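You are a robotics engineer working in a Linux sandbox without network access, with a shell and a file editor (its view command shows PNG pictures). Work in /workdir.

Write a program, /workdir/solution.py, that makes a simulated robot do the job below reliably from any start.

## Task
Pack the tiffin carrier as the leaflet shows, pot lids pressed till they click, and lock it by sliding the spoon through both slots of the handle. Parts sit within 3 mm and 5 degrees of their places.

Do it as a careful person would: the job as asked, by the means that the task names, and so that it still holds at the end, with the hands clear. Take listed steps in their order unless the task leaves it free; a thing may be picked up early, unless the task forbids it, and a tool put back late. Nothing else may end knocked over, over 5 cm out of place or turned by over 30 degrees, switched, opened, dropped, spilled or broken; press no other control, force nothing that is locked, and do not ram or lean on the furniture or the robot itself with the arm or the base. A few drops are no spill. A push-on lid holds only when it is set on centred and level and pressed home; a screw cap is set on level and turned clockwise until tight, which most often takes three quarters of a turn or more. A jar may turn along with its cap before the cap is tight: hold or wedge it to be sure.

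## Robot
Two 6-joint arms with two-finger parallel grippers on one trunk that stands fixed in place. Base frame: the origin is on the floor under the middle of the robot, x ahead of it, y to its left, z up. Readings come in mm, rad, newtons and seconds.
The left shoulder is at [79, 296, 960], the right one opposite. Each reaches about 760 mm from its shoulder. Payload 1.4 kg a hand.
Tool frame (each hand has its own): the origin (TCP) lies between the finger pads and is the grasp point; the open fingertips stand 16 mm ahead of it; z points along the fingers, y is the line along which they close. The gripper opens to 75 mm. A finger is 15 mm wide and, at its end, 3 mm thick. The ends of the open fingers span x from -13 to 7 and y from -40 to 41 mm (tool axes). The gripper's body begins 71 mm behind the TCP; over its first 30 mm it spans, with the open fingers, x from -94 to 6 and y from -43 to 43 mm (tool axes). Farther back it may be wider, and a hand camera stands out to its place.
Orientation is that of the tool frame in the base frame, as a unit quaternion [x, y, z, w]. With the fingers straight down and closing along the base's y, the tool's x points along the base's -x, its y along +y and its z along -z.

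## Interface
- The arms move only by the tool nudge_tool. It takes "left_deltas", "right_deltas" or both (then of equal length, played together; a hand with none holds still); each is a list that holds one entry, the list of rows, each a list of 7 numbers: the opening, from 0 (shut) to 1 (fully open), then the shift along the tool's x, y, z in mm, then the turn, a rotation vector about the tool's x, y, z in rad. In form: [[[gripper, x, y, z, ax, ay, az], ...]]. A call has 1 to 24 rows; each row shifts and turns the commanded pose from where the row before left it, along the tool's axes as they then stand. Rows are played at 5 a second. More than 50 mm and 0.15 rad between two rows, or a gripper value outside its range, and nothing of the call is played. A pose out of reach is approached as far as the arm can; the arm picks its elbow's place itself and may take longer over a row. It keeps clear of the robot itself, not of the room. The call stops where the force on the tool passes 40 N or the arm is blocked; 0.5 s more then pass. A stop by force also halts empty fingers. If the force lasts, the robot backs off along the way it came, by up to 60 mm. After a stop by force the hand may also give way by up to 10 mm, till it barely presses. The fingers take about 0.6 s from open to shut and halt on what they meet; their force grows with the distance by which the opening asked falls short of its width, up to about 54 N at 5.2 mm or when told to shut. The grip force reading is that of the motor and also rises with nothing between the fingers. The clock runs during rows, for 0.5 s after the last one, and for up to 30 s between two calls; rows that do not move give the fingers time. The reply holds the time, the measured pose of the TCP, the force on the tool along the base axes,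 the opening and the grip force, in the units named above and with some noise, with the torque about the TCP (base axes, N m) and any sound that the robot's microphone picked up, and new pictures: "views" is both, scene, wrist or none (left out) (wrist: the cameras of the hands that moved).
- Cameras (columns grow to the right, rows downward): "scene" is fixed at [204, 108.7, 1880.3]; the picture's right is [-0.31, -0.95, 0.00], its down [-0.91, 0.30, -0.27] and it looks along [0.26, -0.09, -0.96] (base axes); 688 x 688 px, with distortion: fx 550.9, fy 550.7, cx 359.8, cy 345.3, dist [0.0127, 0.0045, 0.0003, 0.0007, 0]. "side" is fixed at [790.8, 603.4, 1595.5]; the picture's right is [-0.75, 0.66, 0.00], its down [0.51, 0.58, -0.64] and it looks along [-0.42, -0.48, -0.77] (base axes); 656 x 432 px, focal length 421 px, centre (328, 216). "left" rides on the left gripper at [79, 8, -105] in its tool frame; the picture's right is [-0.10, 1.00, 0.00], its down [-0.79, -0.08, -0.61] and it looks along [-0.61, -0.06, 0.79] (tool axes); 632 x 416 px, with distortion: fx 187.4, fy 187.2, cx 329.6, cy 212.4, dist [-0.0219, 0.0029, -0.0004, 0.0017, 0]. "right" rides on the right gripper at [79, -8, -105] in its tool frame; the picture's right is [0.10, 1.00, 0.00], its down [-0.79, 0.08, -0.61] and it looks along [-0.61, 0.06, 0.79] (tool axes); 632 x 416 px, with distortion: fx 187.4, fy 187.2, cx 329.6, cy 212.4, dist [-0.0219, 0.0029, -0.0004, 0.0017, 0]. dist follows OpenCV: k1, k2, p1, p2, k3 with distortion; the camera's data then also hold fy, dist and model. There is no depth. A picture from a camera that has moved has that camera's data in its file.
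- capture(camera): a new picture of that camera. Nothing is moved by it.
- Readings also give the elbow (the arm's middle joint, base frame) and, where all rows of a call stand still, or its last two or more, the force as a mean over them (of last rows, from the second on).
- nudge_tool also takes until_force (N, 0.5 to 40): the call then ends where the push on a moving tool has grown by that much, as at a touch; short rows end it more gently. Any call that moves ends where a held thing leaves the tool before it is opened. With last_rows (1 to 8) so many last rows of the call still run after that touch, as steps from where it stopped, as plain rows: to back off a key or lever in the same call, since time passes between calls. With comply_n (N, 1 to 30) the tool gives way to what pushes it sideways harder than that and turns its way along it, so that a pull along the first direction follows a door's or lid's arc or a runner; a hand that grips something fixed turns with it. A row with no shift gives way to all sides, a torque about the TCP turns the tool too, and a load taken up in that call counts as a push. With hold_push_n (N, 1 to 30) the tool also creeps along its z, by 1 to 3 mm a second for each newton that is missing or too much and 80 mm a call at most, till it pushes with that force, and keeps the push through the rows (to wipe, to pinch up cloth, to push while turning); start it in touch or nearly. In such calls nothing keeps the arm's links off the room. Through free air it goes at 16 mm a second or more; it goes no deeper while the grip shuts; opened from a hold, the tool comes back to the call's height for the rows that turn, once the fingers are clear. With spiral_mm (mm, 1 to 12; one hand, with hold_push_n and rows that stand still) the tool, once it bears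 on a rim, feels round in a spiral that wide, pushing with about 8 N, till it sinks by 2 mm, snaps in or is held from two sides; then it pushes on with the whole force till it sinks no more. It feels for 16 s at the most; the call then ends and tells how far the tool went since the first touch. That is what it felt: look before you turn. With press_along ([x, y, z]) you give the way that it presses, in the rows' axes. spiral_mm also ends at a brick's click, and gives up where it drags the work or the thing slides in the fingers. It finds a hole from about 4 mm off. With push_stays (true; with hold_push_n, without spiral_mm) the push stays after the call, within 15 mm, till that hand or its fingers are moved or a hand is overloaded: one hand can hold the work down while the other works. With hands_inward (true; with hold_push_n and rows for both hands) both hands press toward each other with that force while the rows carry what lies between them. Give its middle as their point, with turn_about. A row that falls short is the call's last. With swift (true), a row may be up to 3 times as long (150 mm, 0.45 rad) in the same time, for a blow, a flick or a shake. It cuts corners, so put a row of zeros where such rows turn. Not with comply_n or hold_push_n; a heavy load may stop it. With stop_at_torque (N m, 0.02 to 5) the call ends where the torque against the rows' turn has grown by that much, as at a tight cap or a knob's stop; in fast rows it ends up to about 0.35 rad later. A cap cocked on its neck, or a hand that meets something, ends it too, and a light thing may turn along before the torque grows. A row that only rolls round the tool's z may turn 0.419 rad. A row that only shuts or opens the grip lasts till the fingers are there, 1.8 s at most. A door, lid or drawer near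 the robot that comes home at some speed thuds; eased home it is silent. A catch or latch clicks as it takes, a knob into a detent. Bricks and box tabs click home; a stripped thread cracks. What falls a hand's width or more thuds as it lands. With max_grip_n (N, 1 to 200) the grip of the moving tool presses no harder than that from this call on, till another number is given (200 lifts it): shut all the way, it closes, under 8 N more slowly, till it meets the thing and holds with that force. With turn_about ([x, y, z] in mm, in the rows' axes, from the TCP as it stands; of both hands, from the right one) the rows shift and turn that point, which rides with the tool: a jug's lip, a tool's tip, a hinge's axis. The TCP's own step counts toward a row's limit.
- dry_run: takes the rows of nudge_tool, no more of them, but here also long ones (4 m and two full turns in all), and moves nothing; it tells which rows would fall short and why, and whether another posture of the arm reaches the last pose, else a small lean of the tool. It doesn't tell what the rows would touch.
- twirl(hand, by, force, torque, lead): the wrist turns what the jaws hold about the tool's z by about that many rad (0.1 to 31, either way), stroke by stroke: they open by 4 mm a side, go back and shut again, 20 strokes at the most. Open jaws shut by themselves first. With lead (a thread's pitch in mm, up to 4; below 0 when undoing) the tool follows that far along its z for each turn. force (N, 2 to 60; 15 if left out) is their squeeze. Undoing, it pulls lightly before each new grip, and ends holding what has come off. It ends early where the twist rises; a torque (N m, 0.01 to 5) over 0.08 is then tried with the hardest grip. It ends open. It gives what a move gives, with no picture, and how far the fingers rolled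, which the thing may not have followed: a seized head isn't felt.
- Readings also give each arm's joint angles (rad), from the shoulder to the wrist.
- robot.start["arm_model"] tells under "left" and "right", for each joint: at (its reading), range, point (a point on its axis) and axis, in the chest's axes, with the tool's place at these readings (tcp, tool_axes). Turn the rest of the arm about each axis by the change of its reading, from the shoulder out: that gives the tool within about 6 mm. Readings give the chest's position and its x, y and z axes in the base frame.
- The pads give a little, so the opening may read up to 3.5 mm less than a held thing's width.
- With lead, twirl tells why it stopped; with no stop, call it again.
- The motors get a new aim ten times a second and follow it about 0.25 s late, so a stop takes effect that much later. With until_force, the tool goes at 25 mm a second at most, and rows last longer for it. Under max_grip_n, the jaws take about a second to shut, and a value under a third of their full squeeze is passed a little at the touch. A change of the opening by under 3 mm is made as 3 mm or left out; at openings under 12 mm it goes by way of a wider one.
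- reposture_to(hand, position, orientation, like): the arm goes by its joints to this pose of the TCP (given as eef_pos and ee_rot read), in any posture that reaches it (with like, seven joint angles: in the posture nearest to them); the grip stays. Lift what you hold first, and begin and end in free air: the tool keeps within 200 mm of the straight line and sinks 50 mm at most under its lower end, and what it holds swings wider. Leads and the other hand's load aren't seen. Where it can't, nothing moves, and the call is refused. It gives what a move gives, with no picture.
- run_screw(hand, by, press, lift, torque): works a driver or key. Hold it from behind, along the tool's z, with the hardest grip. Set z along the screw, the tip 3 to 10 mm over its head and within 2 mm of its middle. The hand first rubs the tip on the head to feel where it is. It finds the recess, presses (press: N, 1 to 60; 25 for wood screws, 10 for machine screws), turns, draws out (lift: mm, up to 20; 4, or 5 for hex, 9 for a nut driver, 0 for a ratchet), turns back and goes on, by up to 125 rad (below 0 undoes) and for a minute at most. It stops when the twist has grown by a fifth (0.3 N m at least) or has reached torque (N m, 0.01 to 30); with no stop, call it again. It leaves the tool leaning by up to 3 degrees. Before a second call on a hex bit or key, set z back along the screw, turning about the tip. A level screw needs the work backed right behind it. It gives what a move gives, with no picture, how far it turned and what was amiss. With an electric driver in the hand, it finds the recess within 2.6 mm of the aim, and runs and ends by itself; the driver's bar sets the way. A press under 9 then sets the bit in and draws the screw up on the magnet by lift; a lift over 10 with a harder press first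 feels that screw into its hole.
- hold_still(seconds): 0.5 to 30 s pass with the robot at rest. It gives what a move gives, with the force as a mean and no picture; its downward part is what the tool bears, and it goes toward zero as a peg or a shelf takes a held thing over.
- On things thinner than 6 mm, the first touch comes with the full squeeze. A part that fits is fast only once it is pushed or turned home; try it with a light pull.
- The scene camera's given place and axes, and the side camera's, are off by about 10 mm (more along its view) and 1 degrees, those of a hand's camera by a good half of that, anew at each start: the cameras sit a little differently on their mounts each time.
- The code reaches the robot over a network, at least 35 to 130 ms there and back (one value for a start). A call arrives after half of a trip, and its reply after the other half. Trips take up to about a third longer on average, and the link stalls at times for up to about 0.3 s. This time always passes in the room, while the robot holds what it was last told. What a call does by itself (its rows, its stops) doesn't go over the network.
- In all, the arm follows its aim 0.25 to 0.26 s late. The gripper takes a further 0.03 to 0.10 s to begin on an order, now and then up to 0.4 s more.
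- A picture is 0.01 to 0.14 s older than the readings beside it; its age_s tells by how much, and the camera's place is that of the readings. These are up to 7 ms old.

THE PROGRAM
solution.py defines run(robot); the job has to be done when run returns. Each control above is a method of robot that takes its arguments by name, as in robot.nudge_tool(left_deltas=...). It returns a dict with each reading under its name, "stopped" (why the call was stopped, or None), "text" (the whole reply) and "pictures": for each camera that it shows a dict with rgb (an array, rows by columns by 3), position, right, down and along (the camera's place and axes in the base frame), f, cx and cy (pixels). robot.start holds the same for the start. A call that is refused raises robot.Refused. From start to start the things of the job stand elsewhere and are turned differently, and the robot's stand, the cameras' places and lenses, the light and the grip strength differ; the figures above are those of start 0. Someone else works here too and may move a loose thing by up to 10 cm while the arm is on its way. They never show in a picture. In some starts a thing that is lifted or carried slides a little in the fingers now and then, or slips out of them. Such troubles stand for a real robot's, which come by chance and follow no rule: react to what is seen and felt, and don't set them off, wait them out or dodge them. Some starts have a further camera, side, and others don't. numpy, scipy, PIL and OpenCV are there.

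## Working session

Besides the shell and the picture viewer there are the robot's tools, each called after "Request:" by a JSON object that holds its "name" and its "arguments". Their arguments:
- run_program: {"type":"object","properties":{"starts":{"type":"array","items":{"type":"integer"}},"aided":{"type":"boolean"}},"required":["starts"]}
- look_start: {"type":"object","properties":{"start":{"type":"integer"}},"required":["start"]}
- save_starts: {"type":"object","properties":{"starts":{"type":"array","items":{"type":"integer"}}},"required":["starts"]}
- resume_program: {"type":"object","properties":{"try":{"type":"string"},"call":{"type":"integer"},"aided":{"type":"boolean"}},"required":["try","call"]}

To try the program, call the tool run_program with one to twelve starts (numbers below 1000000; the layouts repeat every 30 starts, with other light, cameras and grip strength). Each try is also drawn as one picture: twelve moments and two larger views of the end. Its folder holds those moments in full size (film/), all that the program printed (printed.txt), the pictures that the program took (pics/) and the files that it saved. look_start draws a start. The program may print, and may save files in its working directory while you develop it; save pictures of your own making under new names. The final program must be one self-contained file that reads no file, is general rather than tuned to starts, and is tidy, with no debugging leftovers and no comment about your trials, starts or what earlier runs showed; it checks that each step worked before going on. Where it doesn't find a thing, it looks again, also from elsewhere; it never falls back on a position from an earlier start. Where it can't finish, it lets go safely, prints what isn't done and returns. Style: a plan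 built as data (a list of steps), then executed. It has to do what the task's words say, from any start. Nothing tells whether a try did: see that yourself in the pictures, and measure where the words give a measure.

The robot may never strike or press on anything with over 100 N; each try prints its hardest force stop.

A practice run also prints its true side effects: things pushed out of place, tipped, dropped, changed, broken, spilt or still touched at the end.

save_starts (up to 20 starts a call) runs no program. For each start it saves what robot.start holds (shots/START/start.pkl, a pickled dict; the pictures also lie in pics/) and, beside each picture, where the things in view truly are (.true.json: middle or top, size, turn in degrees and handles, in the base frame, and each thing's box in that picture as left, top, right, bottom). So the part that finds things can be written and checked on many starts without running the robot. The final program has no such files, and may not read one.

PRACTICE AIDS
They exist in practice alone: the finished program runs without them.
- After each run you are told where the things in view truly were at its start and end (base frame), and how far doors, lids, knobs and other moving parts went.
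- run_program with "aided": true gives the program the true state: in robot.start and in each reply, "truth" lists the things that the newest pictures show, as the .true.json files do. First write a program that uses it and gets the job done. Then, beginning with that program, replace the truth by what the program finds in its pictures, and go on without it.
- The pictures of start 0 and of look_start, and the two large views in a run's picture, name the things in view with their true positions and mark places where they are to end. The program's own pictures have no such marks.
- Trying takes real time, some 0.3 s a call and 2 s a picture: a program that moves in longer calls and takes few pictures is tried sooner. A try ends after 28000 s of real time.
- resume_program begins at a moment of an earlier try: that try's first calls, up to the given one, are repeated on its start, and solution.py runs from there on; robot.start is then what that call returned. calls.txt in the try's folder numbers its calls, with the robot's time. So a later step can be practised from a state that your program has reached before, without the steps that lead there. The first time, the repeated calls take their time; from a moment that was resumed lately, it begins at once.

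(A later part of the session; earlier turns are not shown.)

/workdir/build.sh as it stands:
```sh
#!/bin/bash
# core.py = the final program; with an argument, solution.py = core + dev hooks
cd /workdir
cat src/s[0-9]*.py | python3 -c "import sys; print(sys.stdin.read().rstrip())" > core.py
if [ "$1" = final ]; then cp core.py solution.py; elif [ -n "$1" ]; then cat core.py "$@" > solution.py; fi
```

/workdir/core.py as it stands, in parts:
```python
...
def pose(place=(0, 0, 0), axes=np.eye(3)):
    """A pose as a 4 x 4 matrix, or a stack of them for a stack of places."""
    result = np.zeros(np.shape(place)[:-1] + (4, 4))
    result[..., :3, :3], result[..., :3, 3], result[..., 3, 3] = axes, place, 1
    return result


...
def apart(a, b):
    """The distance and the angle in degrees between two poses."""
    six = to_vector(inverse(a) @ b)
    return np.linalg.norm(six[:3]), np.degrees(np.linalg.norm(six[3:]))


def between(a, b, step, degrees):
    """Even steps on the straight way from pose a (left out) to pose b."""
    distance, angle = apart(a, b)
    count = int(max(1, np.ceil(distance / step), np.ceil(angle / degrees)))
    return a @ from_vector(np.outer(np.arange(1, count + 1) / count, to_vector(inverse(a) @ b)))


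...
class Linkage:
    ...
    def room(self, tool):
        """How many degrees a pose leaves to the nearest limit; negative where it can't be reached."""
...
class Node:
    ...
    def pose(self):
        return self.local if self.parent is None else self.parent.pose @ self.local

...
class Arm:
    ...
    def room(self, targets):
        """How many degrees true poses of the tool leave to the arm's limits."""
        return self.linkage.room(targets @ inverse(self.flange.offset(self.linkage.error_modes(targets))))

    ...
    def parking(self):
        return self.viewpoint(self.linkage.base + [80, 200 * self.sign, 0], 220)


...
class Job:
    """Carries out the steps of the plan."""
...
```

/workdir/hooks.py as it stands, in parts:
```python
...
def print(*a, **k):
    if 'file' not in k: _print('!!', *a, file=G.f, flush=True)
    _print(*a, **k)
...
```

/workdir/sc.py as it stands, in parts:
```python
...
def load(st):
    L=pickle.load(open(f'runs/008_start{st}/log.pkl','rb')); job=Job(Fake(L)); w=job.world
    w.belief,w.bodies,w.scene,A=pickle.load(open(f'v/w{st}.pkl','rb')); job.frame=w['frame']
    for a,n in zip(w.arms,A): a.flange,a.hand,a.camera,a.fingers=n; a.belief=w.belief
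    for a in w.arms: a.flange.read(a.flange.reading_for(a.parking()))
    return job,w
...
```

```bash
cd /workdir && cat src/s2*.py src/s4*.py
```

```text
# ---------------------------------------------------------------- the parts
# Each part's origin is the middle of its underside; y runs from strap to strap.

HALF_TURNS, ANY_TURN = headings(180), headings(10)
ROUND = dict(turns=ANY_TURN, shown=(1, 1, 1, 1, 1, 0))
ALONG_Y = turn(X, -90)
TIN_RADIUS, TIN_BORE, TIN_HEIGHT, TIN_FLOOR, TIN_PITCH = 66.0, 62.8, 56.0, 3.4, 50.0
FRAME_FLOOR, STRAP_INSIDE, STRAP_OUTSIDE, STRAP_TOP = 3.7, 67.6, 70.4, 210.7
TIN_BAND = ring(TIN_RADIUS, 23, 24)
SEATS = [turn(Z, angle) @ shift(34.0, 0, TIN_FLOOR) for angle in (0, 120, 240)]


def frame_shape():
    shape = Shape(60, headings(4, 180), HALF_TURNS)
    shape.circle(shift(z=7), 65.4)
    shape.circle(shift(z=7), TIN_BORE)
    shape.tube(0, TIN_BORE, 0, FRAME_FLOOR)
    shape.tube(TIN_BORE, 65.4, 0, 7)
    for side in HALF_TURNS:
        for y in STRAP_INSIDE, STRAP_OUTSIDE:
            half = np.array([[13, y, 10], [13, y, 199], [8.3, y, STRAP_TOP]])
            shape.path(carry(side, np.r_[half, half[::-1] * [-1, 1, 1]]))
            shape.rectangle(side @ shift(0, y, 182.5) @ ALONG_Y, 7, 3.3)
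        shape.box((-13, STRAP_INSIDE, 0), (13, STRAP_OUTSIDE, 200), side)
        shape.box((-9, STRAP_INSIDE, 200), (9, STRAP_OUTSIDE, STRAP_TOP), side)
    shape.paint("steel", np.r_[ring(8, FRAME_FLOOR), ring(52, FRAME_FLOOR)], ring(76, 4))
    return shape


def tin_shape(colour):
    shape = Shape(60, headings(6, 180), STILL if colour == "red" else HALF_TURNS)
    for radius, z in (TIN_RADIUS, TIN_HEIGHT), (TIN_BORE, TIN_HEIGHT), (TIN_RADIUS, 34.2), (TIN_RADIUS, 12.6):
        shape.circle(shift(z=z), radius)
    shape.rod((0, 0, 12), (0, 0, 54), TIN_RADIUS)
    shape.tube(TIN_BORE, TIN_RADIUS, 6, TIN_HEIGHT)
    shape.tube(0, 61, 0, TIN_FLOOR)
    shape.tube(58, 62, TIN_FLOOR, 7)
    for side in HALF_TURNS:
        for x, y, z in (17.4, 75.8, 50), (14.8, 73.2, 50), (17.4, 75.8, 40.2):
            shape.path(carry(side, [(-x, 65, z), (-x, y, z), (x, y, z), (x, 65, z)]), spacing=1.8)
        shape.box((-17.5, 73.2, 40), (17.5, 76, 50), side)
        shape.box((-17.5, 65, 40), (-15, 76, 50), side)
        shape.box((15, 65, 40), (17.5, 76, 50), side)
    if colour == "red":
        for seat in SEATS:
            shape.circle(seat @ shift(z=3), 22.2)
    if colour == "yellow":
        for x in -51, -17, 17, 51:
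            shape.box((x - 1.2, -28, TIN_FLOOR), (x + 1.2, 28, 10))
    shape.paint("steel", ring(64.5, TIN_HEIGHT), ring(73, TIN_HEIGHT))
    return shape


def pot_shape():
    shape = Shape(18, slack=0.2, **ROUND)
    shape.circle(shift(z=35), 20)
    shape.circle(shift(z=35), 18)
    shape.rod((0, 0, 3), (0, 0, 34), 20)
    shape.tube(18.2, 20, 0, 35)
    shape.tube(0, 18.2, 0, 29.4)
    shape.paint("chutney", ring(9, 29.5), ring(27, 29.5))
    return shape


def pot_lid_shape():
    shape = Shape(20, slack=0.15, **ROUND)
    shape.circle(shift(z=11.3), 22.7)
    shape.circle(shift(z=0.3), 22.7)
    shape.tube(0, 22.7, 0, 11)
    shape.paint("blue", ring(15, 11), ring(30, 8))
    return shape


def divider_shape():
    shape = Shape(30, headings(5, 90), headings(90))
    for angle in 45, -45:
        blade = turn(Z, angle)
        shape.rectangle(blade @ shift(z=36), 60, 1.3)
        shape.box((-60, -1.3, 0), (60, 1.3, 36), blade)
        for x in -60, 60:
            shape.path(carry(blade, [(x, 0, 1), (x, 0, 35)]))
    return shape


def laddoo_shape(colour):
    shape = Shape(16, turns=ANY_TURN, shown=(1, 1, 1, 0, 0, 0), slack=0.3)
    shape.globes.append((np.array([0, 0, 17.7]), np.array([19, 19, 17.7])))
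    shape.tube(0, 0.7, 17.7, 17.7, padding=18)
    shape.paint(colour, ring(10, 32.5), ring(26, 17.7))
    return shape


def roll_shape():
    shape = Shape(9, headings(10, 180), HALF_TURNS, shown=(1, 1, 1, 1, 0, 1), slack=0.15)
    shape.rod((0, -32, 10.3), (0, 32, 10.3), 10.5)
    for y in -35.5, 35.5:
        shape.circle(shift(0, y, 10.3) @ ALONG_Y, 9.5)
    shape.tube(0, 9.5, -35, 35, shift(z=10.3) @ ALONG_Y, padding=1)
    shape.paint("white", [(0, y, 20.8) for y in range(-28, 29, 7)], ring(1, 10.3) * [19, 50, 1])
    return shape


def lid_shape():
    shape = Shape(50, np.r_[STILL, headings(30) @ shift(z=21) @ turn(X, 21)], **ROUND)
    shape.circle(shift(z=8), TIN_RADIUS)
    shape.circle(shift(z=24), 14.2)
    shape.tube(0, TIN_RADIUS, 5.5, 8)
    shape.tube(0, 61, 0, 5.5)
    shape.tube(0, 30, 8, 12.5)
    shape.tube(0, 14.2, 8, 24)
    shape.paint("black", ring(8, 24), ring(35, 8))
    return shape


def handle_shape():
    shape = Shape(15, headings(6, 180), HALF_TURNS)
    shape.rod((0, -37, 70.3), (0, 37, 70.3), 8.5)
    shape.tube(0, 8.5, -38, 38, shift(z=70.3) @ ALONG_Y)
    for side in HALF_TURNS:
        shape.circle(side @ shift(0, 38, 70.3) @ ALONG_Y, 8.5)
        shape.rectangle(side @ shift(0, 69.3, 42.8), 17.3, 5.6)
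        shape.rectangle(side @ shift(0, 75, 13.5) @ ALONG_Y, 8.5, 4.5)
        for x, y in product((-17.3, 17.3), (63.7, 74.9)):
            shape.path(carry(side, [(x, y, 1), (x, y, 42)]))
        shape.box((-17.3, 63.7, 0), (17.3, 74.9, 42.8), side)
        shape.box((-2.5, 38, 68), (2.5, 66, 73), side)
        shape.box((-2.5, 64, 43), (2.5, 71, 70), side)
    shape.paint("black", [(0, y, 78.8) for y in range(-32, 33, 8)], ring(1, 70.3) * [19, 58, 1])
    return shape


def spoon_shape():
    """Its origin lies under the middle of the shank, with the bowl toward -y."""
    shape = Shape(10, headings(3) @ shift(z=15.7))
    half = np.array([[5.1, -61, 2.5], [5.1, 101, 2.5], [0.5, 113, 2.5]])
    shape.path(np.r_[half, half[::-1] * [-1, 1, 1]])
    shape.circle(shift(0, -88.2, 4), 25.5, stretch=17 / 25.5)
    shape.box((-5.1, -64, 0), (5.1, 104, 2.5))
    shape.box((-2, 104, 0), (2, 113, 2.5))
    for y in -80, -96:
        shape.tube(0, 16, -4, 3.5, shift(y=y))
    shape.paint("steel", [(0, y, 3.6) for y in range(-100, 100, 8)], ring(1, 2.5) * [25, 130, 1])
    return shape


def leaflet_shape():
    shape = Shape(0, headings(2, 60))
    sheet = shift(z=5) @ turn(Y, -60) @ shift(150.5)
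    shape.rectangle(sheet, 150.5, 210.5, spacing=7)
    shape.box((-150.5, -210.5, -3), (150.5, 210.5, 0), sheet)
    shape.paint("white", carry(sheet, list(product((-147, -140), range(-200, 201, 50), [0]))))
    return shape


# ---------------------------------------------------------------- the gripper, in its tool frame

# Cuts through a finger: z, x of its back edge, its thickness. Its front edge is straight.
FINGER = np.array([[16, -3, 2.8], [14, -5, 3.1], [8, -11.7, 4.2], [0, -19.8, 5.5], [-10, -28.1, 7.2],
                   [-22, -38, 12], [-34, -51, 17], [-44, -68, 21], [-52, -94, 24.1], [-63, -94, 24.1]])
FINGER_FRONT = 7.0
PALM = np.array(list(product((-94, 8), (-46, 46), (-62, -88))), float)
MOTOR = np.array(list(product((-70, -15), (-29, 29), (-88, -130))), float)
CAMERA_BALLS = np.array([(x, 0, -120, 7) for x in range(-10, 81, 10)] + [(90, 0, -113, 27)], float)
EXTREMITIES = np.r_[CAMERA_BALLS[-1:], [(-84, -35, -75, 14), (-84, 35, -75, 14), (0, 0, 0, 25)]]


def finger_cuts(gap):
    """The corners of the cuts through both fingers, as (finger, cut, corner, xyz)."""
    cuts = np.array([list(product((back, FINGER_FRONT), (gap / 2, gap / 2 + thickness), [z]))
                     for z, back, thickness in FINGER])
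    return np.array([cuts, cuts * [1, -1, 1]])


@lru_cache
def gripper_balls(gap):
    """Points with radii that cover the fingers, the palm, the motor and the camera."""
    balls = []
    for z in np.r_[16:-28:-4, -28:-64:-7]:
        back, thickness = (np.interp(-z, -FINGER[:, 0], FINGER[:, column]) for column in (1, 2))
        x = FINGER_FRONT - 0.35 * thickness
        while True:
            radius = np.interp(x, (back, FINGER_FRONT), (min(thickness, 8), thickness)) / 2
            balls += [(max(x, back + 0.7 * radius), side * (gap / 2 + radius), z, radius) for side in (-1, 1)]
            if x < back + 0.7 * radius:
                break
            x -= radius + 2
    width = max(46, gap / 2 + 24) - 11
    balls += list(product(np.linspace(-83, -3, 7), np.linspace(-width, width, 6), [-75], [14]))
    balls += [(-84, 0, -96, 16)] + [(-44, 0, z, 30) for z in range(-100, -201, -20)]
    return np.r_[np.array(balls, float), CAMERA_BALLS]


def gripper_shape(gap, side):
    """The edges of the fingers that their own camera sees. The two grippers mirror each other."""
    shape = Shape()
    front = np.c_[np.full(8, 6.9), FINGER[1:9, 2], FINGER[1:9, 0]]
    back = np.c_[FINGER[1:6, 1], (10.4 - FINGER[1:6, 0]) / 22.5, FINGER[1:6, 0]]
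    edges = [(sign, edge) for sign in (1, -1) for edge in [front] + [back] * (gap > 40)]
    edges.append((1, np.array([[7.5, 5, -60.9], [7.5, 20, -60.9]])))
    if gap > 60:
        edges += [(1, np.array([[3, 24.15, -61.1], [-14, 24.15, -61.1]])),
                  (-1, np.array([[7.8, -8, -62.9], [7.8, -33, -62.9]])),
                  (-1, np.array([[4.6, -35.1, -64], [4.6, -35.1, -69]]))]
    for sign, edge in edges:
        shape.path((edge + [0, gap / 2, 0]) * [1, -sign * side, 1], spacing=2)
    return shape


def pinch(depth, pitch):
    """The tool's pose when its pads reach that deep below a level edge along x, centred on the origin."""
    cos, sin = np.cos(np.radians(pitch)), np.sin(np.radians(pitch))
    front = FINGER[0, 0] - (depth + min(sin, 0) * 10) / cos
    span = (26.8 - 0.92 * front) / (cos + 0.92 * sin)
    return pointing(0, pitch) @ shift(span / 2 * cos - FINGER_FRONT, 0, -front - span / 2 * sin)


def nip(x, z, pitch):
    """The tool's pose when the spot (x, z) of its pads lies beside the origin."""
    return pointing(0, pitch) @ shift(-x, 0, -z)


# ---------------------------------------------------------------- the arms' kinematics

class Linkage:
    """Closed-form kinematics of an arm: a turning base, three links in one plane and a two-axis wrist."""

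    PLATE_EDGE = 112, -66
    STIFFNESS = 1000 * np.array([300, 400, 380, 17, 17, 17])

    def __init__(self, model, chest):
        joints = np.linalg.norm(model["axis"], axis=1) > 0.5
        points, axes = np.array(model["point"])[joints] + chest, unit(np.array(model["axis"])[joints])
        tool = pose(np.array(model["tcp"]) + chest, Rotation.from_matrix(np.array(model["tool_axes"]).T).as_matrix())
        centre = points[5] + axes[5] * ((points[4] - points[5]) @ axes[5])
        self.wrist = carry(inverse(tool), centre)
        self.base = np.r_[points[0, :2], points[1, 2]]
        self.lengths = np.linalg.norm(np.diff([self.base, *points[1:4], centre], axis=0), axis=1)
        angles, _, own_axes = self.posture(tool)
        signs = np.sign(dot(axes, own_axes))
        travel = (np.array(model["range"]) - np.array(model["at"])[:, None])[joints]
        self.limits = np.sort(angles[:, None] + signs[:, None] * travel, axis=1)

    def posture(self, tool):
        """Angles, points and axes of the six joints for a pose of the tool, or for a stack of poses."""
        offset, upper, fore, last = self.lengths
        centre, x, z = carry(tool, self.wrist), tool[..., :3, 0], tool[..., :3, 2]
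        out = unit((centre - self.base) * [1, 1, 0])
        side = np.cross(Z, out)
        link = unit(z - side * dot(z, side)[..., None])
        bend_axis = np.cross(link, side)
        shoulder, wrist = self.base + offset * out, centre - last * link
        reach, rise = dot(wrist - shoulder, out), (wrist - shoulder)[..., 2]
        span = np.hypot(reach, rise)
        first = np.arctan2(rise, reach) + np.arccos(np.clip((upper ** 2 + span ** 2 - fore ** 2) / (2 * upper * span), -1, 1))
        second = np.arctan2(rise - upper * np.sin(first), reach - upper * np.cos(first))
        third = np.arctan2(dot(link, out), -link[..., 2]) - np.pi / 2
        elbow = shoulder + upper * (np.cos(first)[..., None] * out + np.sin(first)[..., None] * Z)
        angles = [np.arctan2(out[..., 1], out[..., 0]), -first, first - second, second - third,
                  np.arcsin(np.clip(dot(z, side), -1, 1)), np.arctan2(dot(np.cross(x, bend_axis), z), -dot(x, bend_axis))]
        return (np.stack(angles, -1), np.stack([self.base + 0 * out, shoulder, elbow, wrist, centre, centre], -2),
                np.stack([Z + 0 * out, side, side, side, bend_axis, z], -2))

    def room(self, tool):
        """How many degrees a pose leaves to the nearest limit; negative where it can't be reached."""
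        angles, points, _ = self.posture(tool)
        spare = np.degrees(np.minimum(angles - self.limits[:, 0], self.limits[:, 1] - angles))
        span = np.linalg.norm(points[..., 3, :] - points[..., 1, :], axis=-1)
        stretch = (self.lengths[1] + self.lengths[2] - span - 4) / 2
        fold = (np.linalg.norm((points[..., 3, :] - self.base)[..., :2], axis=-1) - 130) / 2
        return np.min([spare[..., [0, 1, 3, 5]].min(-1), spare[..., 4] - 12, stretch, fold, self.off_mount(tool) / 2], axis=0)

    def off_mount(self, tool):
        """How far the gripper stays from the plate that carries the arms, and from the arm's own shoulder."""
        places = carry(tool, EXTREMITIES[:, :3]) - self.base
        beyond = places[..., ::2] - self.PLATE_EDGE
        plate = np.linalg.norm(np.maximum(beyond, 0), axis=-1) + np.minimum(beyond.max(-1), 0)
        return (np.minimum(plate, np.linalg.norm(places[..., :2], axis=-1) - 62) - EXTREMITIES[:, 3]).min(-1)

    def balls(self, tools):
        """Points with radii that cover the wrist's motors and the forearm, for a stack of poses."""
        _, points, axes = self.posture(tools)
        elbow, wrist, centre = points[:, 2], points[:, 3], points[:, 4]
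        balls = [(centre + along * axes[:, 4], 40) for along in (0, 20, 40, 60)] + [(wrist, 48)]
        balls += [(wrist + part * (elbow - wrist), 40) for part in (0.15, 0.3, 0.45, 0.6)]
        return np.stack([np.c_[place, np.full(len(place), radius)] for place, radius in balls], 1)

    def exerting(self, tool, force):
        """The command under which the soft joints make the tool, held fast at its pose, exert a force."""
        _, points, axes = self.posture(tool)
        bends = axes * (dot(axes, np.cross(tool[:3, 3] - points, force)) / self.STIFFNESS)[:, None]
        for point, bend in zip(points[::-1], bends[::-1]):
            tool = pose(point) @ from_vector(np.r_[0, 0, 0, bend]) @ pose(-point) @ tool
        return tool

    # How far the arm may differ from its readings: base shift and tilt, joint zeros, sag, link lengths.
    ERROR_SIZES = np.r_[20, 20, 8, 0.003, 0.003, 0.025, 0.015, 0.02, 0.04, 0.03, 0.03, 0.012, 0.012, 0.04, 0.04, 2, 2]

    def error_modes(self, tool):
        """What each kind of error does to the wrist's centre, as small motions in the tool's axes."""
        _, points, axes = self.posture(tool)
        weight = carry(tool, self.wrist + 60 * Z)[..., None, :]
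        sags = axes * dot(axes, np.cross(weight - points, -Z))[..., None] / 300
        none, links = 0 * axes, unit(np.diff(points[..., 1:4, :], axis=-2))
        turns = np.concatenate([none[..., :3, :], none[..., :2, :] + [X, Y], axes, sags[..., 1:5, :], 0 * links], -2)
        shifts = np.cross(turns, points[..., 5:, :] - points[..., [0] * 5 + [0, 1, 2, 3, 4, 5, 1, 2, 3, 4, 0, 0], :])
        shifts[..., :3, :], shifts[..., -2:, :] = np.eye(3), links
        return np.swapaxes(np.concatenate([shifts @ tool[..., :3, :3], turns @ tool[..., :3, :3]], -1), -1, -2)
```

```bash
cd /workdir && cat src/s5*.py hooks.py mk.py
```

```text
# ---------------------------------------------------------------- where things truly are

def doubt(across, up, tilt, yaw):
    """Standard deviations of a pose, from mm and degrees."""
    return np.r_[across, across, up, np.radians([tilt, tilt, yaw])]


class Belief:
    """The joint uncertainty of all estimated poses (a Kalman filter's covariance)."""

    def __init__(self):
        self.covariance = np.zeros((0, 0))
        self.nodes = []

    def enter(self, node, sizes):
        start = len(self.covariance)
        self.covariance = np.pad(self.covariance, (0, len(sizes)))
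        self.nodes.append(node)
        node.slot = slice(start, start + len(sizes))
        self.loosen(node, np.diag(sizes))

    def loosen(self, node, motions, keep=1.0):
        """Keeps that share of a node's error and adds a fresh one, made of the motions in a matrix's columns."""
        self.covariance[node.slot] *= keep
        self.covariance[:, node.slot] *= keep
        self.covariance[node.slot, node.slot] += motions @ motions.T

    def correct(self, change):
        for node in self.nodes:
            node.correct(change[node.slot])

    def jacobian(self, node):
        """How a node twists in the world with each of the estimated numbers."""
        result = np.zeros((6, len(self.covariance)))
        while node is not None:
            result[:, node.slot] = node.twists()
            node = node.parent
        return result


class Node:
    """A frame whose pose in its parent is estimated."""

    def __init__(self, belief, parent, local, sizes):
        self.parent, self.local = parent, local
        belief.enter(self, sizes)

    @property
    def pose(self):
        return self.local if self.parent is None else self.parent.pose @ self.local

    def twists(self):
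        return adjoint(self.pose)

    def correct(self, change):
        self.local = self.local @ from_vector(change)

    def rides_on(self, other):
        return self is other or (self.parent is not None and self.parent.rides_on(other))


class Flange(Node):
    """Where an arm's tool stands, going by its reading and by the errors learned of that arm."""

    def __init__(self, belief, linkage, reading):
        self.linkage, self.errors = linkage, np.zeros(len(linkage.ERROR_SIZES))
        super().__init__(belief, None, reading, linkage.ERROR_SIZES)
        self.read(reading)

    def read(self, reading):
        self.reading, self.modes = reading, self.linkage.error_modes(reading)
        self.correct(0)

    def offset(self, modes):
        centre = pose(self.linkage.wrist)
        return centre @ from_vector(modes @ self.errors) @ inverse(centre)

    def correct(self, change):
        self.errors = self.errors + change
        self.local = self.reading @ self.offset(self.modes)

    def twists(self):
        return adjoint(self.reading @ pose(self.linkage.wrist)) @ self.modes

    def reading_for(self, target):
        """The reading at which the tool truly stands at the target."""
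        reading = target @ inverse(self.offset(self.modes))
        for _ in range(2):
            reading = target @ inverse(self.offset(self.linkage.error_modes(reading)))
        return reading


class Body(Node):
    """A node with a shape. After a look, `seen` is the length of its edges in view, `support` how well they fit."""

    def __init__(self, belief, name, shape, parent=None):
        super().__init__(belief, parent, np.eye(4), np.zeros(6))
        self.shape, self.seen, self.support, self.colour = shape, 0.0, 0.0, None
        self.belief, self.name = belief, name

    def loosen(self, sizes, keep=1.0):
        self.belief.loosen(self, np.diag(sizes * self.shape.shown), keep)

    def may_have_moved(self, factor):
        """Allows for what can happen to the body between two looks, times a factor."""
        if self.parent is None:
            self.loosen(min(factor, max(3, self.shape.radius / 5)) * doubt(1.5, 0.1, 0.1, 1.5))
        elif isinstance(self.parent, Body):
            self.loosen(factor * doubt(0.3, 0.1, 0.1, 0.2))
        elif self.shape.globes:
            self.belief.loosen(self, factor * self.shape.slack * adjoint(inverse(self.local))[:, :3] * [0.7, 0.2, 0.7])
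        else:
            in_the_jaws = adjoint(inverse(self.local)) * np.r_[1, 0.4, 1, np.radians([1, 2, 1])]
            self.belief.loosen(self, factor * self.shape.slack * self.shape.shown[:, None] * in_the_jaws)

    def settle(self, parent, frame, sizes):
        """Takes the body to be at that pose in the world, and to ride on the parent from now on."""
        self.parent, self.local = parent, frame if parent is None else inverse(parent.pose) @ frame
        self.loosen(sizes, keep=0)

    def shows_well(self):
        return self.seen > 40 and self.support > 0.28 and (self.colour is None or self.colour > 0.35)

    def is_missing(self):
        """Whether the last picture had a good view of a loose body's place and showed nothing of it there."""
        in_view = self.parent is None and self.shape.radius > 0 and self.seen > max(110, 4 * self.shape.radius)
        return in_view and self.support < 0.15 and (self.colour is None or self.colour < 0.3)

    def solids(self):
        frame = self.pose
        return [solid.placed(frame) for solid in self.shape.solids]


class Sighting:
    """Brings the belief into line with the edges in one picture."""

    EDGE_WEIGHT = 0.35
    LEAST_SUPPORT = 0.22

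    def __init__(self, belief, picture, camera, bodies, fingers=None):
        self.belief, self.picture, self.camera = belief, picture, camera
        self.bodies, self.fingers = bodies + [fingers] * (fingers is not None), fingers
        self.change = np.zeros(len(belief.covariance))
        self.random = np.random.default_rng(0)
        self.edges = {}

    def apply(self, change):
        self.belief.correct(change)
        self.change += change
        self.picture.pose = self.camera.pose

    def pick_edges(self):
        """Keeps, of each body, the edge points that the camera can see."""
        self.picture.pose = self.camera.pose
        eye = self.picture.pose[:3, 3]
        solids = [solid for body in self.bodies for solid in body.solids()]
        outlines = [body.shape.outline(carry(inverse(body.pose), eye)) for body in self.bodies]
        owner = np.concatenate([np.full(len(points), k) for k, (points, _) in enumerate(outlines)])
        points = np.concatenate([carry(body.pose, points) for body, (points, _) in zip(self.bodies, outlines)])
        shown = self.picture.shows(points) | np.array([body is self.fingers for body in self.bodies])[owner]
        shown[shown] = ~hidden_by(solids, eye, points[shown])
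        self.edges = {body: (points[shown[owner == k]], spans[shown[owner == k]])
                      for k, (body, (points, spans)) in enumerate(zip(self.bodies, outlines))
                      if shown[owner == k].sum() >= 6}
        return solids

    def linearise(self, body):
        """Pixels, normals and weights of a body's edge points, their flow, and the twist that drives it."""
        points, spans = self.edges[body]
        frame = body.pose
        points = carry(frame, points)
        flow = self.picture.flow(points)
        tangents = np.einsum("nij,nj->ni", flow[..., :3], spans @ frame[:3, :3].T)
        weights = np.minimum(np.linalg.norm(tangents, axis=1) / 3, 1)
        twist = self.belief.jacobian(body) - self.belief.jacobian(self.camera)
        return self.picture.project(points), unit(tangents[:, ::-1] * [1, -1]), weights, flow, twist

    def search(self, bodies, covariance):
        """Tries many poses of the bodies within their doubt and moves to the best. Returns the doubt left."""
        parts = [self.linearise(body) for body in bodies if body in self.edges]
        if not parts:
            return covariance
        pixels, normals, weights = (np.concatenate([part[k] for part in parts]) for k in range(3))
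        slopes = np.concatenate([flow @ twist for *_, flow, twist in parts])
        chosen = np.searchsorted(np.cumsum(weights), np.linspace(0.01, 0.999, 300) * weights.sum())
        pixels, normals, slopes = pixels[chosen], normals[chosen], slopes[chosen]
        flat = slopes.reshape(2 * len(chosen), -1)
        values, vectors = np.linalg.eigh(covariance)
        root = vectors * np.sqrt(np.maximum(values, 0))
        _, sizes, ways = np.linalg.svd(flat @ root, full_matrices=False)
        modes, sizes = root @ ways[:6].T, sizes[:6] / np.sqrt(len(chosen)) + 1e-6
        if sizes[0] < 0.7:
            return covariance
        moves, best, width = (flat @ modes).T, np.zeros((1, 6)), np.full(6, 1.4)
        for sigma in [s for s in (8, 4, 2) if s < sizes[0]] + [1, 1]:
            tries = best[self.random.integers(len(best), size=1500)] + self.random.normal(size=(1500, 6)) * width
            tries[:len(best)], tries[-1] = best, 0
            scores = self.picture.edge_score(pixels + (tries @ moves).reshape(len(tries), -1, 2), normals, sigma)
            merit = scores.mean(1) - dot(tries, tries) * 0.15 / (weights.sum() + 10)
            best, width = tries[np.argsort(-merit)[:20]], np.minimum(0.7, 0.5 * sigma / sizes)
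        self.apply(modes @ best[0])
        return covariance - (modes * (sizes ** 2 / (sizes ** 2 + 0.1))) @ modes.T

    def refine(self, bodies, sigmas):
        """Draws the bodies' edges to the nearest ones in the picture. Returns the covariance after that."""
        prior = posterior = self.belief.covariance
        bodies = [body for body in bodies if body in self.edges]
        for sigma in sigmas if bodies else ():
            information, pull = np.zeros_like(prior), np.zeros(len(prior))
            for body in bodies:
                pixels, normals, weights, flow, twist = self.linearise(body)
                offsets, clear = self.picture.edges_across(pixels, normals, int(2.5 * sigma + 1))
                near = clear * np.exp(-0.5 * (offsets / sigma) ** 2)
                total = near.sum(1)
                trust = weights * np.minimum(total, 1) * total / (total + 0.15)
                body.seen, body.support = 3 * weights.sum(), trust.sum() / weights.sum()
                slopes = np.einsum("ni,nij->nj", normals, flow)
                trusted = slopes.T * trust * self.EDGE_WEIGHT
                information += twist.T @ (trusted @ slopes) @ twist
                pull += twist.T @ (trusted @ (dot(near, offsets) / np.maximum(total, 1e-9)))
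            posterior = np.linalg.solve(np.eye(len(prior)) + prior @ information, prior)
            self.apply(posterior @ (pull + information @ self.change) - self.change)
        return (posterior + posterior.T) / 2

    def judge_colours(self, solids):
        for body in self.bodies:
            spots = carry(body.pose, body.shape.spots)
            spots = spots[self.picture.shows(spots) & ~hidden_by(solids, self.picture.pose[:3, 3], spots)]
            enough = len(spots) >= 3 and body.shape.colour != "steel"
            body.colour = self.picture.likeness(body.shape.colour, self.picture.project(spots)).mean() if enough else None

    def run(self, groups):
        """Each group of bodies is first searched for as one. Bodies that don't fit are left as they were."""
        for body in self.bodies:
            body.seen = body.support = 0.0
        left = self.belief.covariance
        self.pick_edges()
        for group in groups:
            left = self.search(group, left)
        self.pick_edges()
        for body in sorted(self.edges, key=lambda body: -len(self.edges[body][0])):
            left = self.search([body], left)
        self.refine(self.bodies, (1.3, 1.0))
        solids = self.pick_edges()
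        self.refine(self.bodies, (0.9, 0.7, 0.7))
        self.judge_colours(solids)
        fitting = [body for body in self.edges if body.support > self.LEAST_SUPPORT]
        if fitting:
            self.belief.covariance = self.refine(fitting, (0.7, 0.7, 0.7))
        else:
            self.apply(-self.change.copy())




# ================= DEV HOOKS =================
import pickle, time, base64, zlib, traceback, os
np.set_printoptions(precision=1, suppress=True, linewidth=200)
_print = print
class G: T = {}; robot = None; calls = 0; looks = 0; f = None; t0 = time.time(); last = None; limit = 9999; fails = 0
def log(*a, loud=False):
    _print(*a, file=G.f, flush=True)
    if loud: _print(*a)
class Proxy:
    start = property(lambda s: G.robot.start)
    def __getattr__(s, name):
        if name.startswith('__'): raise AttributeError(name)
        def call(**k):
            if G.calls > G.limit: raise Abort('too many calls')
            t = time.time(); r = getattr(G.robot, name)(**k); u = G.T.setdefault(name[:3], [0, 0]); G.dt = time.time() - t; u[0] += 1; u[1] += round(time.time() - t, 1); G.calls += 1; G.last = r
            if name == 'capture': G.data = r['pictures'][k['camera']]
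            return r
        return call
import sys, types
_m = sys.modules.get('core') if __name__ == 'core' else types.ModuleType('core')
for _k, _v in list(globals().items()):
    if isinstance(_v, type) and _v.__module__ == __name__: _v.__module__ = 'core'; setattr(_m, _k, _v)
sys.modules['core'] = _m
Body.__getstate__ = lambda b: {**b.__dict__, 'shape': b.shape if b.name == 'fingers' else None}
def _set(b, d):
    b.__dict__.update(d); b.shape = {n: s for n, s, _ in THINGS}.get(b.name, b.shape)
Body.__setstate__ = _set
def six(T): v = to_vector(T); return np.r_[v[:3], np.degrees(v[3:])]
def wrap(cls, name, after=None, before=None):
    f = getattr(cls, name)
    def g(*a, **k):
        if before: before(*a, **k)
        try: r = f(*a, **k)
        except Setback as e:
            if after and name in ('play',): after('STOP ' + str(e), *a, **k)
            raise
        if after: after(r, *a, **k)
        return r
    setattr(cls, name, g)
BASEKEYS = ('stopped', 'text', 'time_s', 'pictures', 'chest')
TN = {'pot': 'chutney pot', 'roll': 'pitha roll', 'divider': 'cross divider', 'white laddoo': 'white coconut laddoo', 'handle': 'carrier handle', 'spoon': 'locking spoon'}
def true_of(b, truth=None):
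    c = [t for t in truth or G.last.get('truth', ()) if t['name'] == TN.get(b.name, b.name)]
    if not c: return ''
    t = min(c, key=lambda t: np.linalg.norm(t['centre'] - b.pose[:3, 3])); return 'T[%d %d %d y%d t%d]' % (*t['centre'], t['yaw'], t['tilt'])
def v(a, n=1): return '[' + ' '.join(f'{x:.{n}f}' for x in a) + ']'
def a_play(r, arm, commands, **k):
    c = commands[-1]; rd = arm.flange.reading; L = G.last
    extra = {a: b for a, b in L.items() if not a.startswith(BASEKEYS + ('left_', 'right_', 'truth')) and 'allow' not in a}
    log(f'   c{G.calls} {arm.side[0]}{len(commands)} t{L["time_s"]:.1f} r{G.dt:.1f}', v(arm.pose[:3, 3]), 'lag', v(c[:3, 3] - rd[:3, 3]), '%.1f' % apart(c, rd)[1], 'F', v(arm.force, 0), f'g{arm.gap}/{L[arm.side + "_finger_force"]:.0f}', true_of(arm.load) if arm.load else '', r or '', extra or '', k or '')
    if r: log(L['text'][:1500])
wrap(Arm, 'play', a_play)
def a_creep(r, arm, target, *a, **k): m = arm.miss(target); log('   creep ->', v(m[:3]), v(np.degrees(m[3:])), '' if r else 'SHORT')
wrap(Arm, 'creep', a_creep)
def b_sight(w, picture, arm=None):
    G.before = {b: b.local.copy() for b in w.bodies}; G.hb = arm.pose if arm else None; G.looks += 1
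    if DUMP:
        rob = w.robot; pickle.dump((zlib.compress(pickle.dumps((w, arm))), G.data, G.last.get('truth')), open(f'L{G.looks:03d}.pkl', 'wb'))
def a_sight(r, w, picture, arm=None):
    txt = ''
    for b in w.bodies:
        d = six(inverse(G.before[b]) @ b.local)
        if b in G.focus or (b.seen > 100 and b.support < .25): txt += f' | {b.name} {b.seen:.0f} s{b.support:.2f} c{-1 if b.colour is None else b.colour:.1f} d{v(d)}'
    log(f'  LOOK {G.looks} c{G.calls}', arm.side[0] + ' hand%s fg%.2f' % (v(six(inverse(G.hb) @ arm.pose)), arm.fingers.support) if arm else 'scene', txt)
    if DUMP: pickle.dump((picture.pose, [(b.name, b.pose, b.seen, b.support) for b in w.bodies], arm and (arm.pose, arm.gap, arm.sign)), open(f'P{G.looks:03d}.pkl', 'wb'))
G.focus = ()
wrap(World, 'sight', a_sight, b_sight)
wrap(Job, 'watch', None, lambda job, arm, *b, **k: setattr(G, 'focus', b))
wrap(World, 'locate', None, lambda w, s, p: log(' locate', [b.name for b in s] if len(s) < 9 else 'all', len(p)))
def describe(T):
    z = T[:3, 2]; y = T[:3, 1]; h = np.degrees(np.arctan2(-y[0], y[1])); zz = inverse(turn(Z, h))[:3, :3] @ z
    return 'h%.0f p%.0f r%.0f' % (h, np.degrees(np.arcsin(zz[0])), np.degrees(np.arcsin(y[2])))
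G.quiet = False
def a_choose(way, job, step, *a, **k):
    if G.quiet: return
    log(f' WAY {step.name} {way.arm.side} cost {way.cost:.1f} drop {way.drop} from', way.part.pose[:3, 3], 'pick', describe(way.origin @ way.grip), 'put', describe(job.goal(step) @ way.put_turn @ way.grip), 'grip', way.grip[:3, 3])
wrap(Job, 'choose', a_choose)
def a_reh(r, job, place, limit): log(' REHEARSE', v(six(place)), '%.1f' % r, 'cpu %.0f' % time.process_time())
_reh = Job.rehearse
def rehearse(job, step, place, limit=np.inf):
    G.quiet = True; r = _reh(job, step, place, limit); G.quiet = False; a_reh(r, job, place, limit); return r
Job.rehearse = rehearse
wrap(Job, 'misfit', lambda r, job, part, step: log('  MISFIT', part.name, v(r), v(six(inverse(job.goal(step)) @ part.pose))))
def print(*a, **k):
    if 'file' not in k: _print('!!', *a, file=G.f, flush=True)
    _print(*a, **k)
def tpose(t): return pose(t['centre']) @ turn(Z, t['yaw'])
def report(job, step):
    F = job.frame.pose; txt = ''
    log('  FRAME', v(six(F)), *[f'| {b.name} {v(six(inverse(F) @ b.pose))} {true_of(b)}' for b in job.packed][-2:])
    truth = G.last.get('truth') or ()
    if step.action != 'pack' or not job.packed or not truth: return
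    b = job.packed[-1]; ref = [t for t in truth if t['name'] == ('red tin' if step.name.startswith('pot') or step.name == 'green tin' else 'green tin')]
    mine = [t for t in truth if t['name'] == TN.get(b.name, b.name)]
    if mine and ref:
        t = min(mine, key=lambda t: np.linalg.norm(t['centre'] - b.pose[:3, 3])); R = pose(ref[0]['centre']) @ turn(Z, (ref[0]['yaw'] + 180) % 180 - 90)
        log('  TRUE', b.name, v(carry(inverse(R), t['centre'])), 'yaw %.0f tilt %.0f' % ((t['yaw'] - yaw_of(R)) % 180 - 90, t['tilt']), 'basetilt', ref[0]['tilt'], 'est', v(six(inverse(job.goal(step)) @ b.pose)), 'goal', v(step.place[:3, 3]))
class Abort(Exception): pass
Job.ATTEMPTS = 4
def run(robot):
    G.robot = robot; G.f = open('log.txt', 'w'); first = 0
    key = round(robot.start['left_eef_pos'][0] + robot.start['right_eef_pos'][1], 1); steps = SUBSETS.get(key, SUBSETS[None])
    log('BEGIN', time.time(), key, steps)
    try:
        if STATE: job, first, G.calls, G.looks = pickle.loads(zlib.decompress(base64.b64decode(STATE)))
        else: job = Job(Proxy())
        G.limit = G.calls + 150 + 27 * len([k for k in steps if k >= first])
        for k in [k for k in steps if k >= first]:
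            open(f'S{k:02d}.bin', 'wb').write(zlib.compress(pickle.dumps((job, k, G.calls, G.looks))))
            log(f'STEP {k} {PLAN[k].name} call {G.calls} real {time.time() - G.t0:.0f} cpu {time.process_time():.0f}', {a: (b[0], round(b[1])) for a, b in G.T.items()})
            ok = job.do(PLAN[k]); report(job, PLAN[k])
            if not ok:
                log('FAILED', k, PLAN[k].name, loud=True); G.fails += 1; job.finish()
                if G.fails > 2 or any(a.load for a in job.world.arms) or PLAN[k].name.endswith('tin'): break
                job.packed += job.candidates(PLAN[k])[:1]
        open(f'S{k + 1:02d}.bin', 'wb').write(zlib.compress(pickle.dumps((job, k + 1, G.calls, G.looks))))
        job.finish(); log('DONE call', G.calls, loud=True)
    except Exception:
        log(traceback.format_exc()[-1500:]); print(traceback.format_exc().splitlines()[-1])
    log('END', G.calls, round(time.time() - G.t0), round(time.process_time()), G.T, (G.last or {}).get('time_s'), time.time())
# mk.py SPEC [run step]: builds the dev solution.py. SPEC like "0-22" or "0-22;5:0,1,9,15-22" (per start subsets); with run and step it holds the state saved before that step
import sys,base64,subprocess,re,os,pickle
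subprocess.run(['./build.sh']); state=''; S={}
for part in sys.argv[1].split(';'):
    who,_,ks=part.rpartition(':'); ks=[k for r in ks.split(',') for k in range(int(r.split('-')[0]),int(r.split('-')[-1])+1)]
    for n in who.split(',') if who else [None]:
        if n is not None: s=pickle.load(open(f'shots/{n}/start.pkl','rb')); n=round(float(s['left_eef_pos'][0]+s['right_eef_pos'][1]),1)
        S[n]=ks
if len(sys.argv)>3:
    import glob; d=glob.glob(f'runs/{sys.argv[2]}*')[0]; k=int(sys.argv[3]); state=base64.b64encode(open(f'{d}/S{k:02d}.bin','rb').read()).decode()
    print(d,[l for l in open(d+'/log.txt') if l.startswith((f'STEP {k} ','DONE'))])
extra=open('extra.py').read() if os.environ.get('X') else ''
open('solution.py','w').write(open('core.py').read()+open('hooks.py').read()+extra+f'\nSUBSETS={S}\nDUMP={os.environ.get("DUMP",1)}\nSTATE="{state}"\n')
```

Request:
{"name": "save_starts", "arguments": {"starts": [32]}}

```text
shots/32: start.pkl, pics/000_scene.true.json, pics/000_right.true.json, pics/000_left.true.json, pics/000_side.true.json
```

```bash
cd /workdir && export OMP_NUM_THREADS=1 && cp -r src src_old4 && cat > t3.py <<'E'
import pickle, numpy as np, glob, sys
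import core
from core import *
np.set_printoptions(precision=1, suppress=True, linewidth=200)
class R: pass
for f in sorted(glob.glob('shots/*/start.pkl'), key=lambda f:int(f.split('/')[1])):
    r=R(); r.start=pickle.load(open(f,'rb'))
    job=Job(r); out=[]
    for arm in job.world.arms:
        d=apart(arm.pose, arm.parking())
        steps=between(arm.pose, arm.parking(),12,4)
        out.append('%s %s d%.0f room %.1f %.1f' % (arm.side[0], arm.pose[:3,3], d[0], arm.room(arm.pose[None])[0], arm.room(steps).min()))
    print(f.split('/')[1], *out, sep=' | ')
E
python3 t3.py
```

```text
0 | l [ 320.   230.3 1005.9] d327 room 6.1 0.2 | r [ 292.5 -409.9 1004.6] d178 room 6.6 6.8
1 | l [ 302.   140.6 1006.4] d397 room 4.9 -8.3 | r [ 248.8 -472.  1028.7] d113 room 1.8 2.1
2 | l [ 266.2   60.  1006.2] d461 room 4.4 -16.1 | r [ 286.4 -171.3 1027.3] d364 room 1.5 -9.4
3 | l [ 347.4  237.7 1006.4] d337 room 4.2 4.7 | r [ 279.8 -435.6 1004.6] d154 room 7.1 7.2
4 | l [ 266.8   57.2 1006. ] d464 room 4.0 -16.0 | r [ 289.1 -166.4 1006.1] d369 room 6.2 -9.2
5 | l [ 307.9  131.1 1006.1] d409 room 4.8 -7.9 | r [ 310.6 -123.  1006.5] d417 room 4.4 -7.8
6 | l [ 256.3   96.2 1029.9] d424 room 0.5 -17.0 | r [ 299.8 -146.5 1006. ] d391 room 5.5 -8.4
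7 | l [ 325.9  223.8 1005.8] d336 room 5.8 0.6 | r [ 281.3 -432.4 1004.2] d157 room 7.1 7.2
8 | l [ 317.2  233.6 1005.9] d323 room 6.0 0.2 | r [ 279.1 -430.7 1002.1] d156 room 7.3 7.4
9 | l [ 308.8  126.  1006. ] d414 room 4.6 -7.9 | r [ 266.8 -457.4 1005.3] d134 room 6.9 7.0
10 | l [ 321.2  228.3 1006.1] d329 room 5.8 0.3 | r [ 278.4 -434.6 1002.9] d153 room 7.3 7.4
11 | l [ 348.2  235.8 1005.9] d339 room 5.0 4.6 | r [ 279.6 -435.8 1005.2] d154 room 6.9 7.0
12 | l [ 323.9  224.2 1006. ] d334 room 5.8 0.4 | r [ 281.  -432.1 1003.6] d157 room 7.2 7.3
13 | l [ 266.9   56.4 1006.1] d465 room 4.2 -16.1 | r [ 232.8 -491.  1004.9] d92 room 7.1 7.2
14 | l [ 333.6  291.8 1005.8] d286 room 5.9 6.3 | r [ 294.8 -410.  1005.1] d180 room 6.9 7.1
15 | l [ 267.9   53.  1006. ] d469 room 3.9 -16.0 | r [ 232.4 -490.5 1004.5] d92 room 7.2 7.3
16 | l [ 259.8   85.7 1005.1] d435 room 6.0 -16.5 | r [ 309.1 -127.  1006.2] d413 room 4.7 -7.8
17 | l [ 262.2   79.  1005.8] d442 room 5.3 -16.4 | r [ 250.  -477.4 1005.2] d112 room 7.1 7.1
18 | l [ 306.8  130.5 1006.1] d409 room 4.8 -8.0 | r [ 281.2 -179.9 1006.1] d353 room 6.7 -9.9
19 | l [ 264.4   64.2 1006.6] d457 room 3.9 -16.1 | r [ 304.1 -136.8 1006.2] d402 room 4.7 -8.1
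20 | l [ 267.6   57.8 1006.1] d464 room 3.9 -16.0 | r [ 230.9 -498.5 1006. ] d89 room 6.8 6.8
21 | l [ 261.5   78.  1005.8] d443 room 4.7 -16.3 | r [ 319.5 -232.2 1005.9] d325 room 6.2 0.3
22 | l [ 299.5  146.5 1006.1] d391 room 5.7 -8.5 | r [ 265.8  -64.9 1005.9] d457 room 4.5 -16.1
23 | l [ 271.    38.5 1006. ] d483 room 2.8 -15.9 | r [ 229.3 -493.5 1005.2] d88 room 7.1 7.1
24 | l [ 309.9  122.7 1006.3] d417 room 4.6 -7.9 | r [ 265.1 -454.1 1030.5] d135 room 1.1 1.5
25 | l [ 304.8  137.3 1005.8] d401 room 5.0 -8.0 | r [ 251. -476. 1005.] d113 room 7.1 7.1
26 | l [ 257.8   92.4 1005.8] d428 room 5.8 -16.8 | r [ 304.6 -136.9 1005.9] d402 room 5.4 -8.1
27 | l [ 318.9  233.6 1005.7] d324 room 6.2 0.3 | r [ 280.7 -431.9 1002.7] d157 room 7.4 7.5
28 | l [ 303.8  137.5 1006. ] d401 room 5.1 -8.2 | r [ 266.3 -456.8 1004.2] d134 room 6.9 7.0
29 | l [ 306.   131.2 1006.5] d408 room 4.6 -8.0 | r [ 266.2 -456.6 1004.5] d134 room 7.0 7.1
32 | l [ 259.2   88.5 1005.8] d432 room 5.8 -16.6 | r [ 295.5 -154.9 1006.1] d382 room 6.0 -8.7
```

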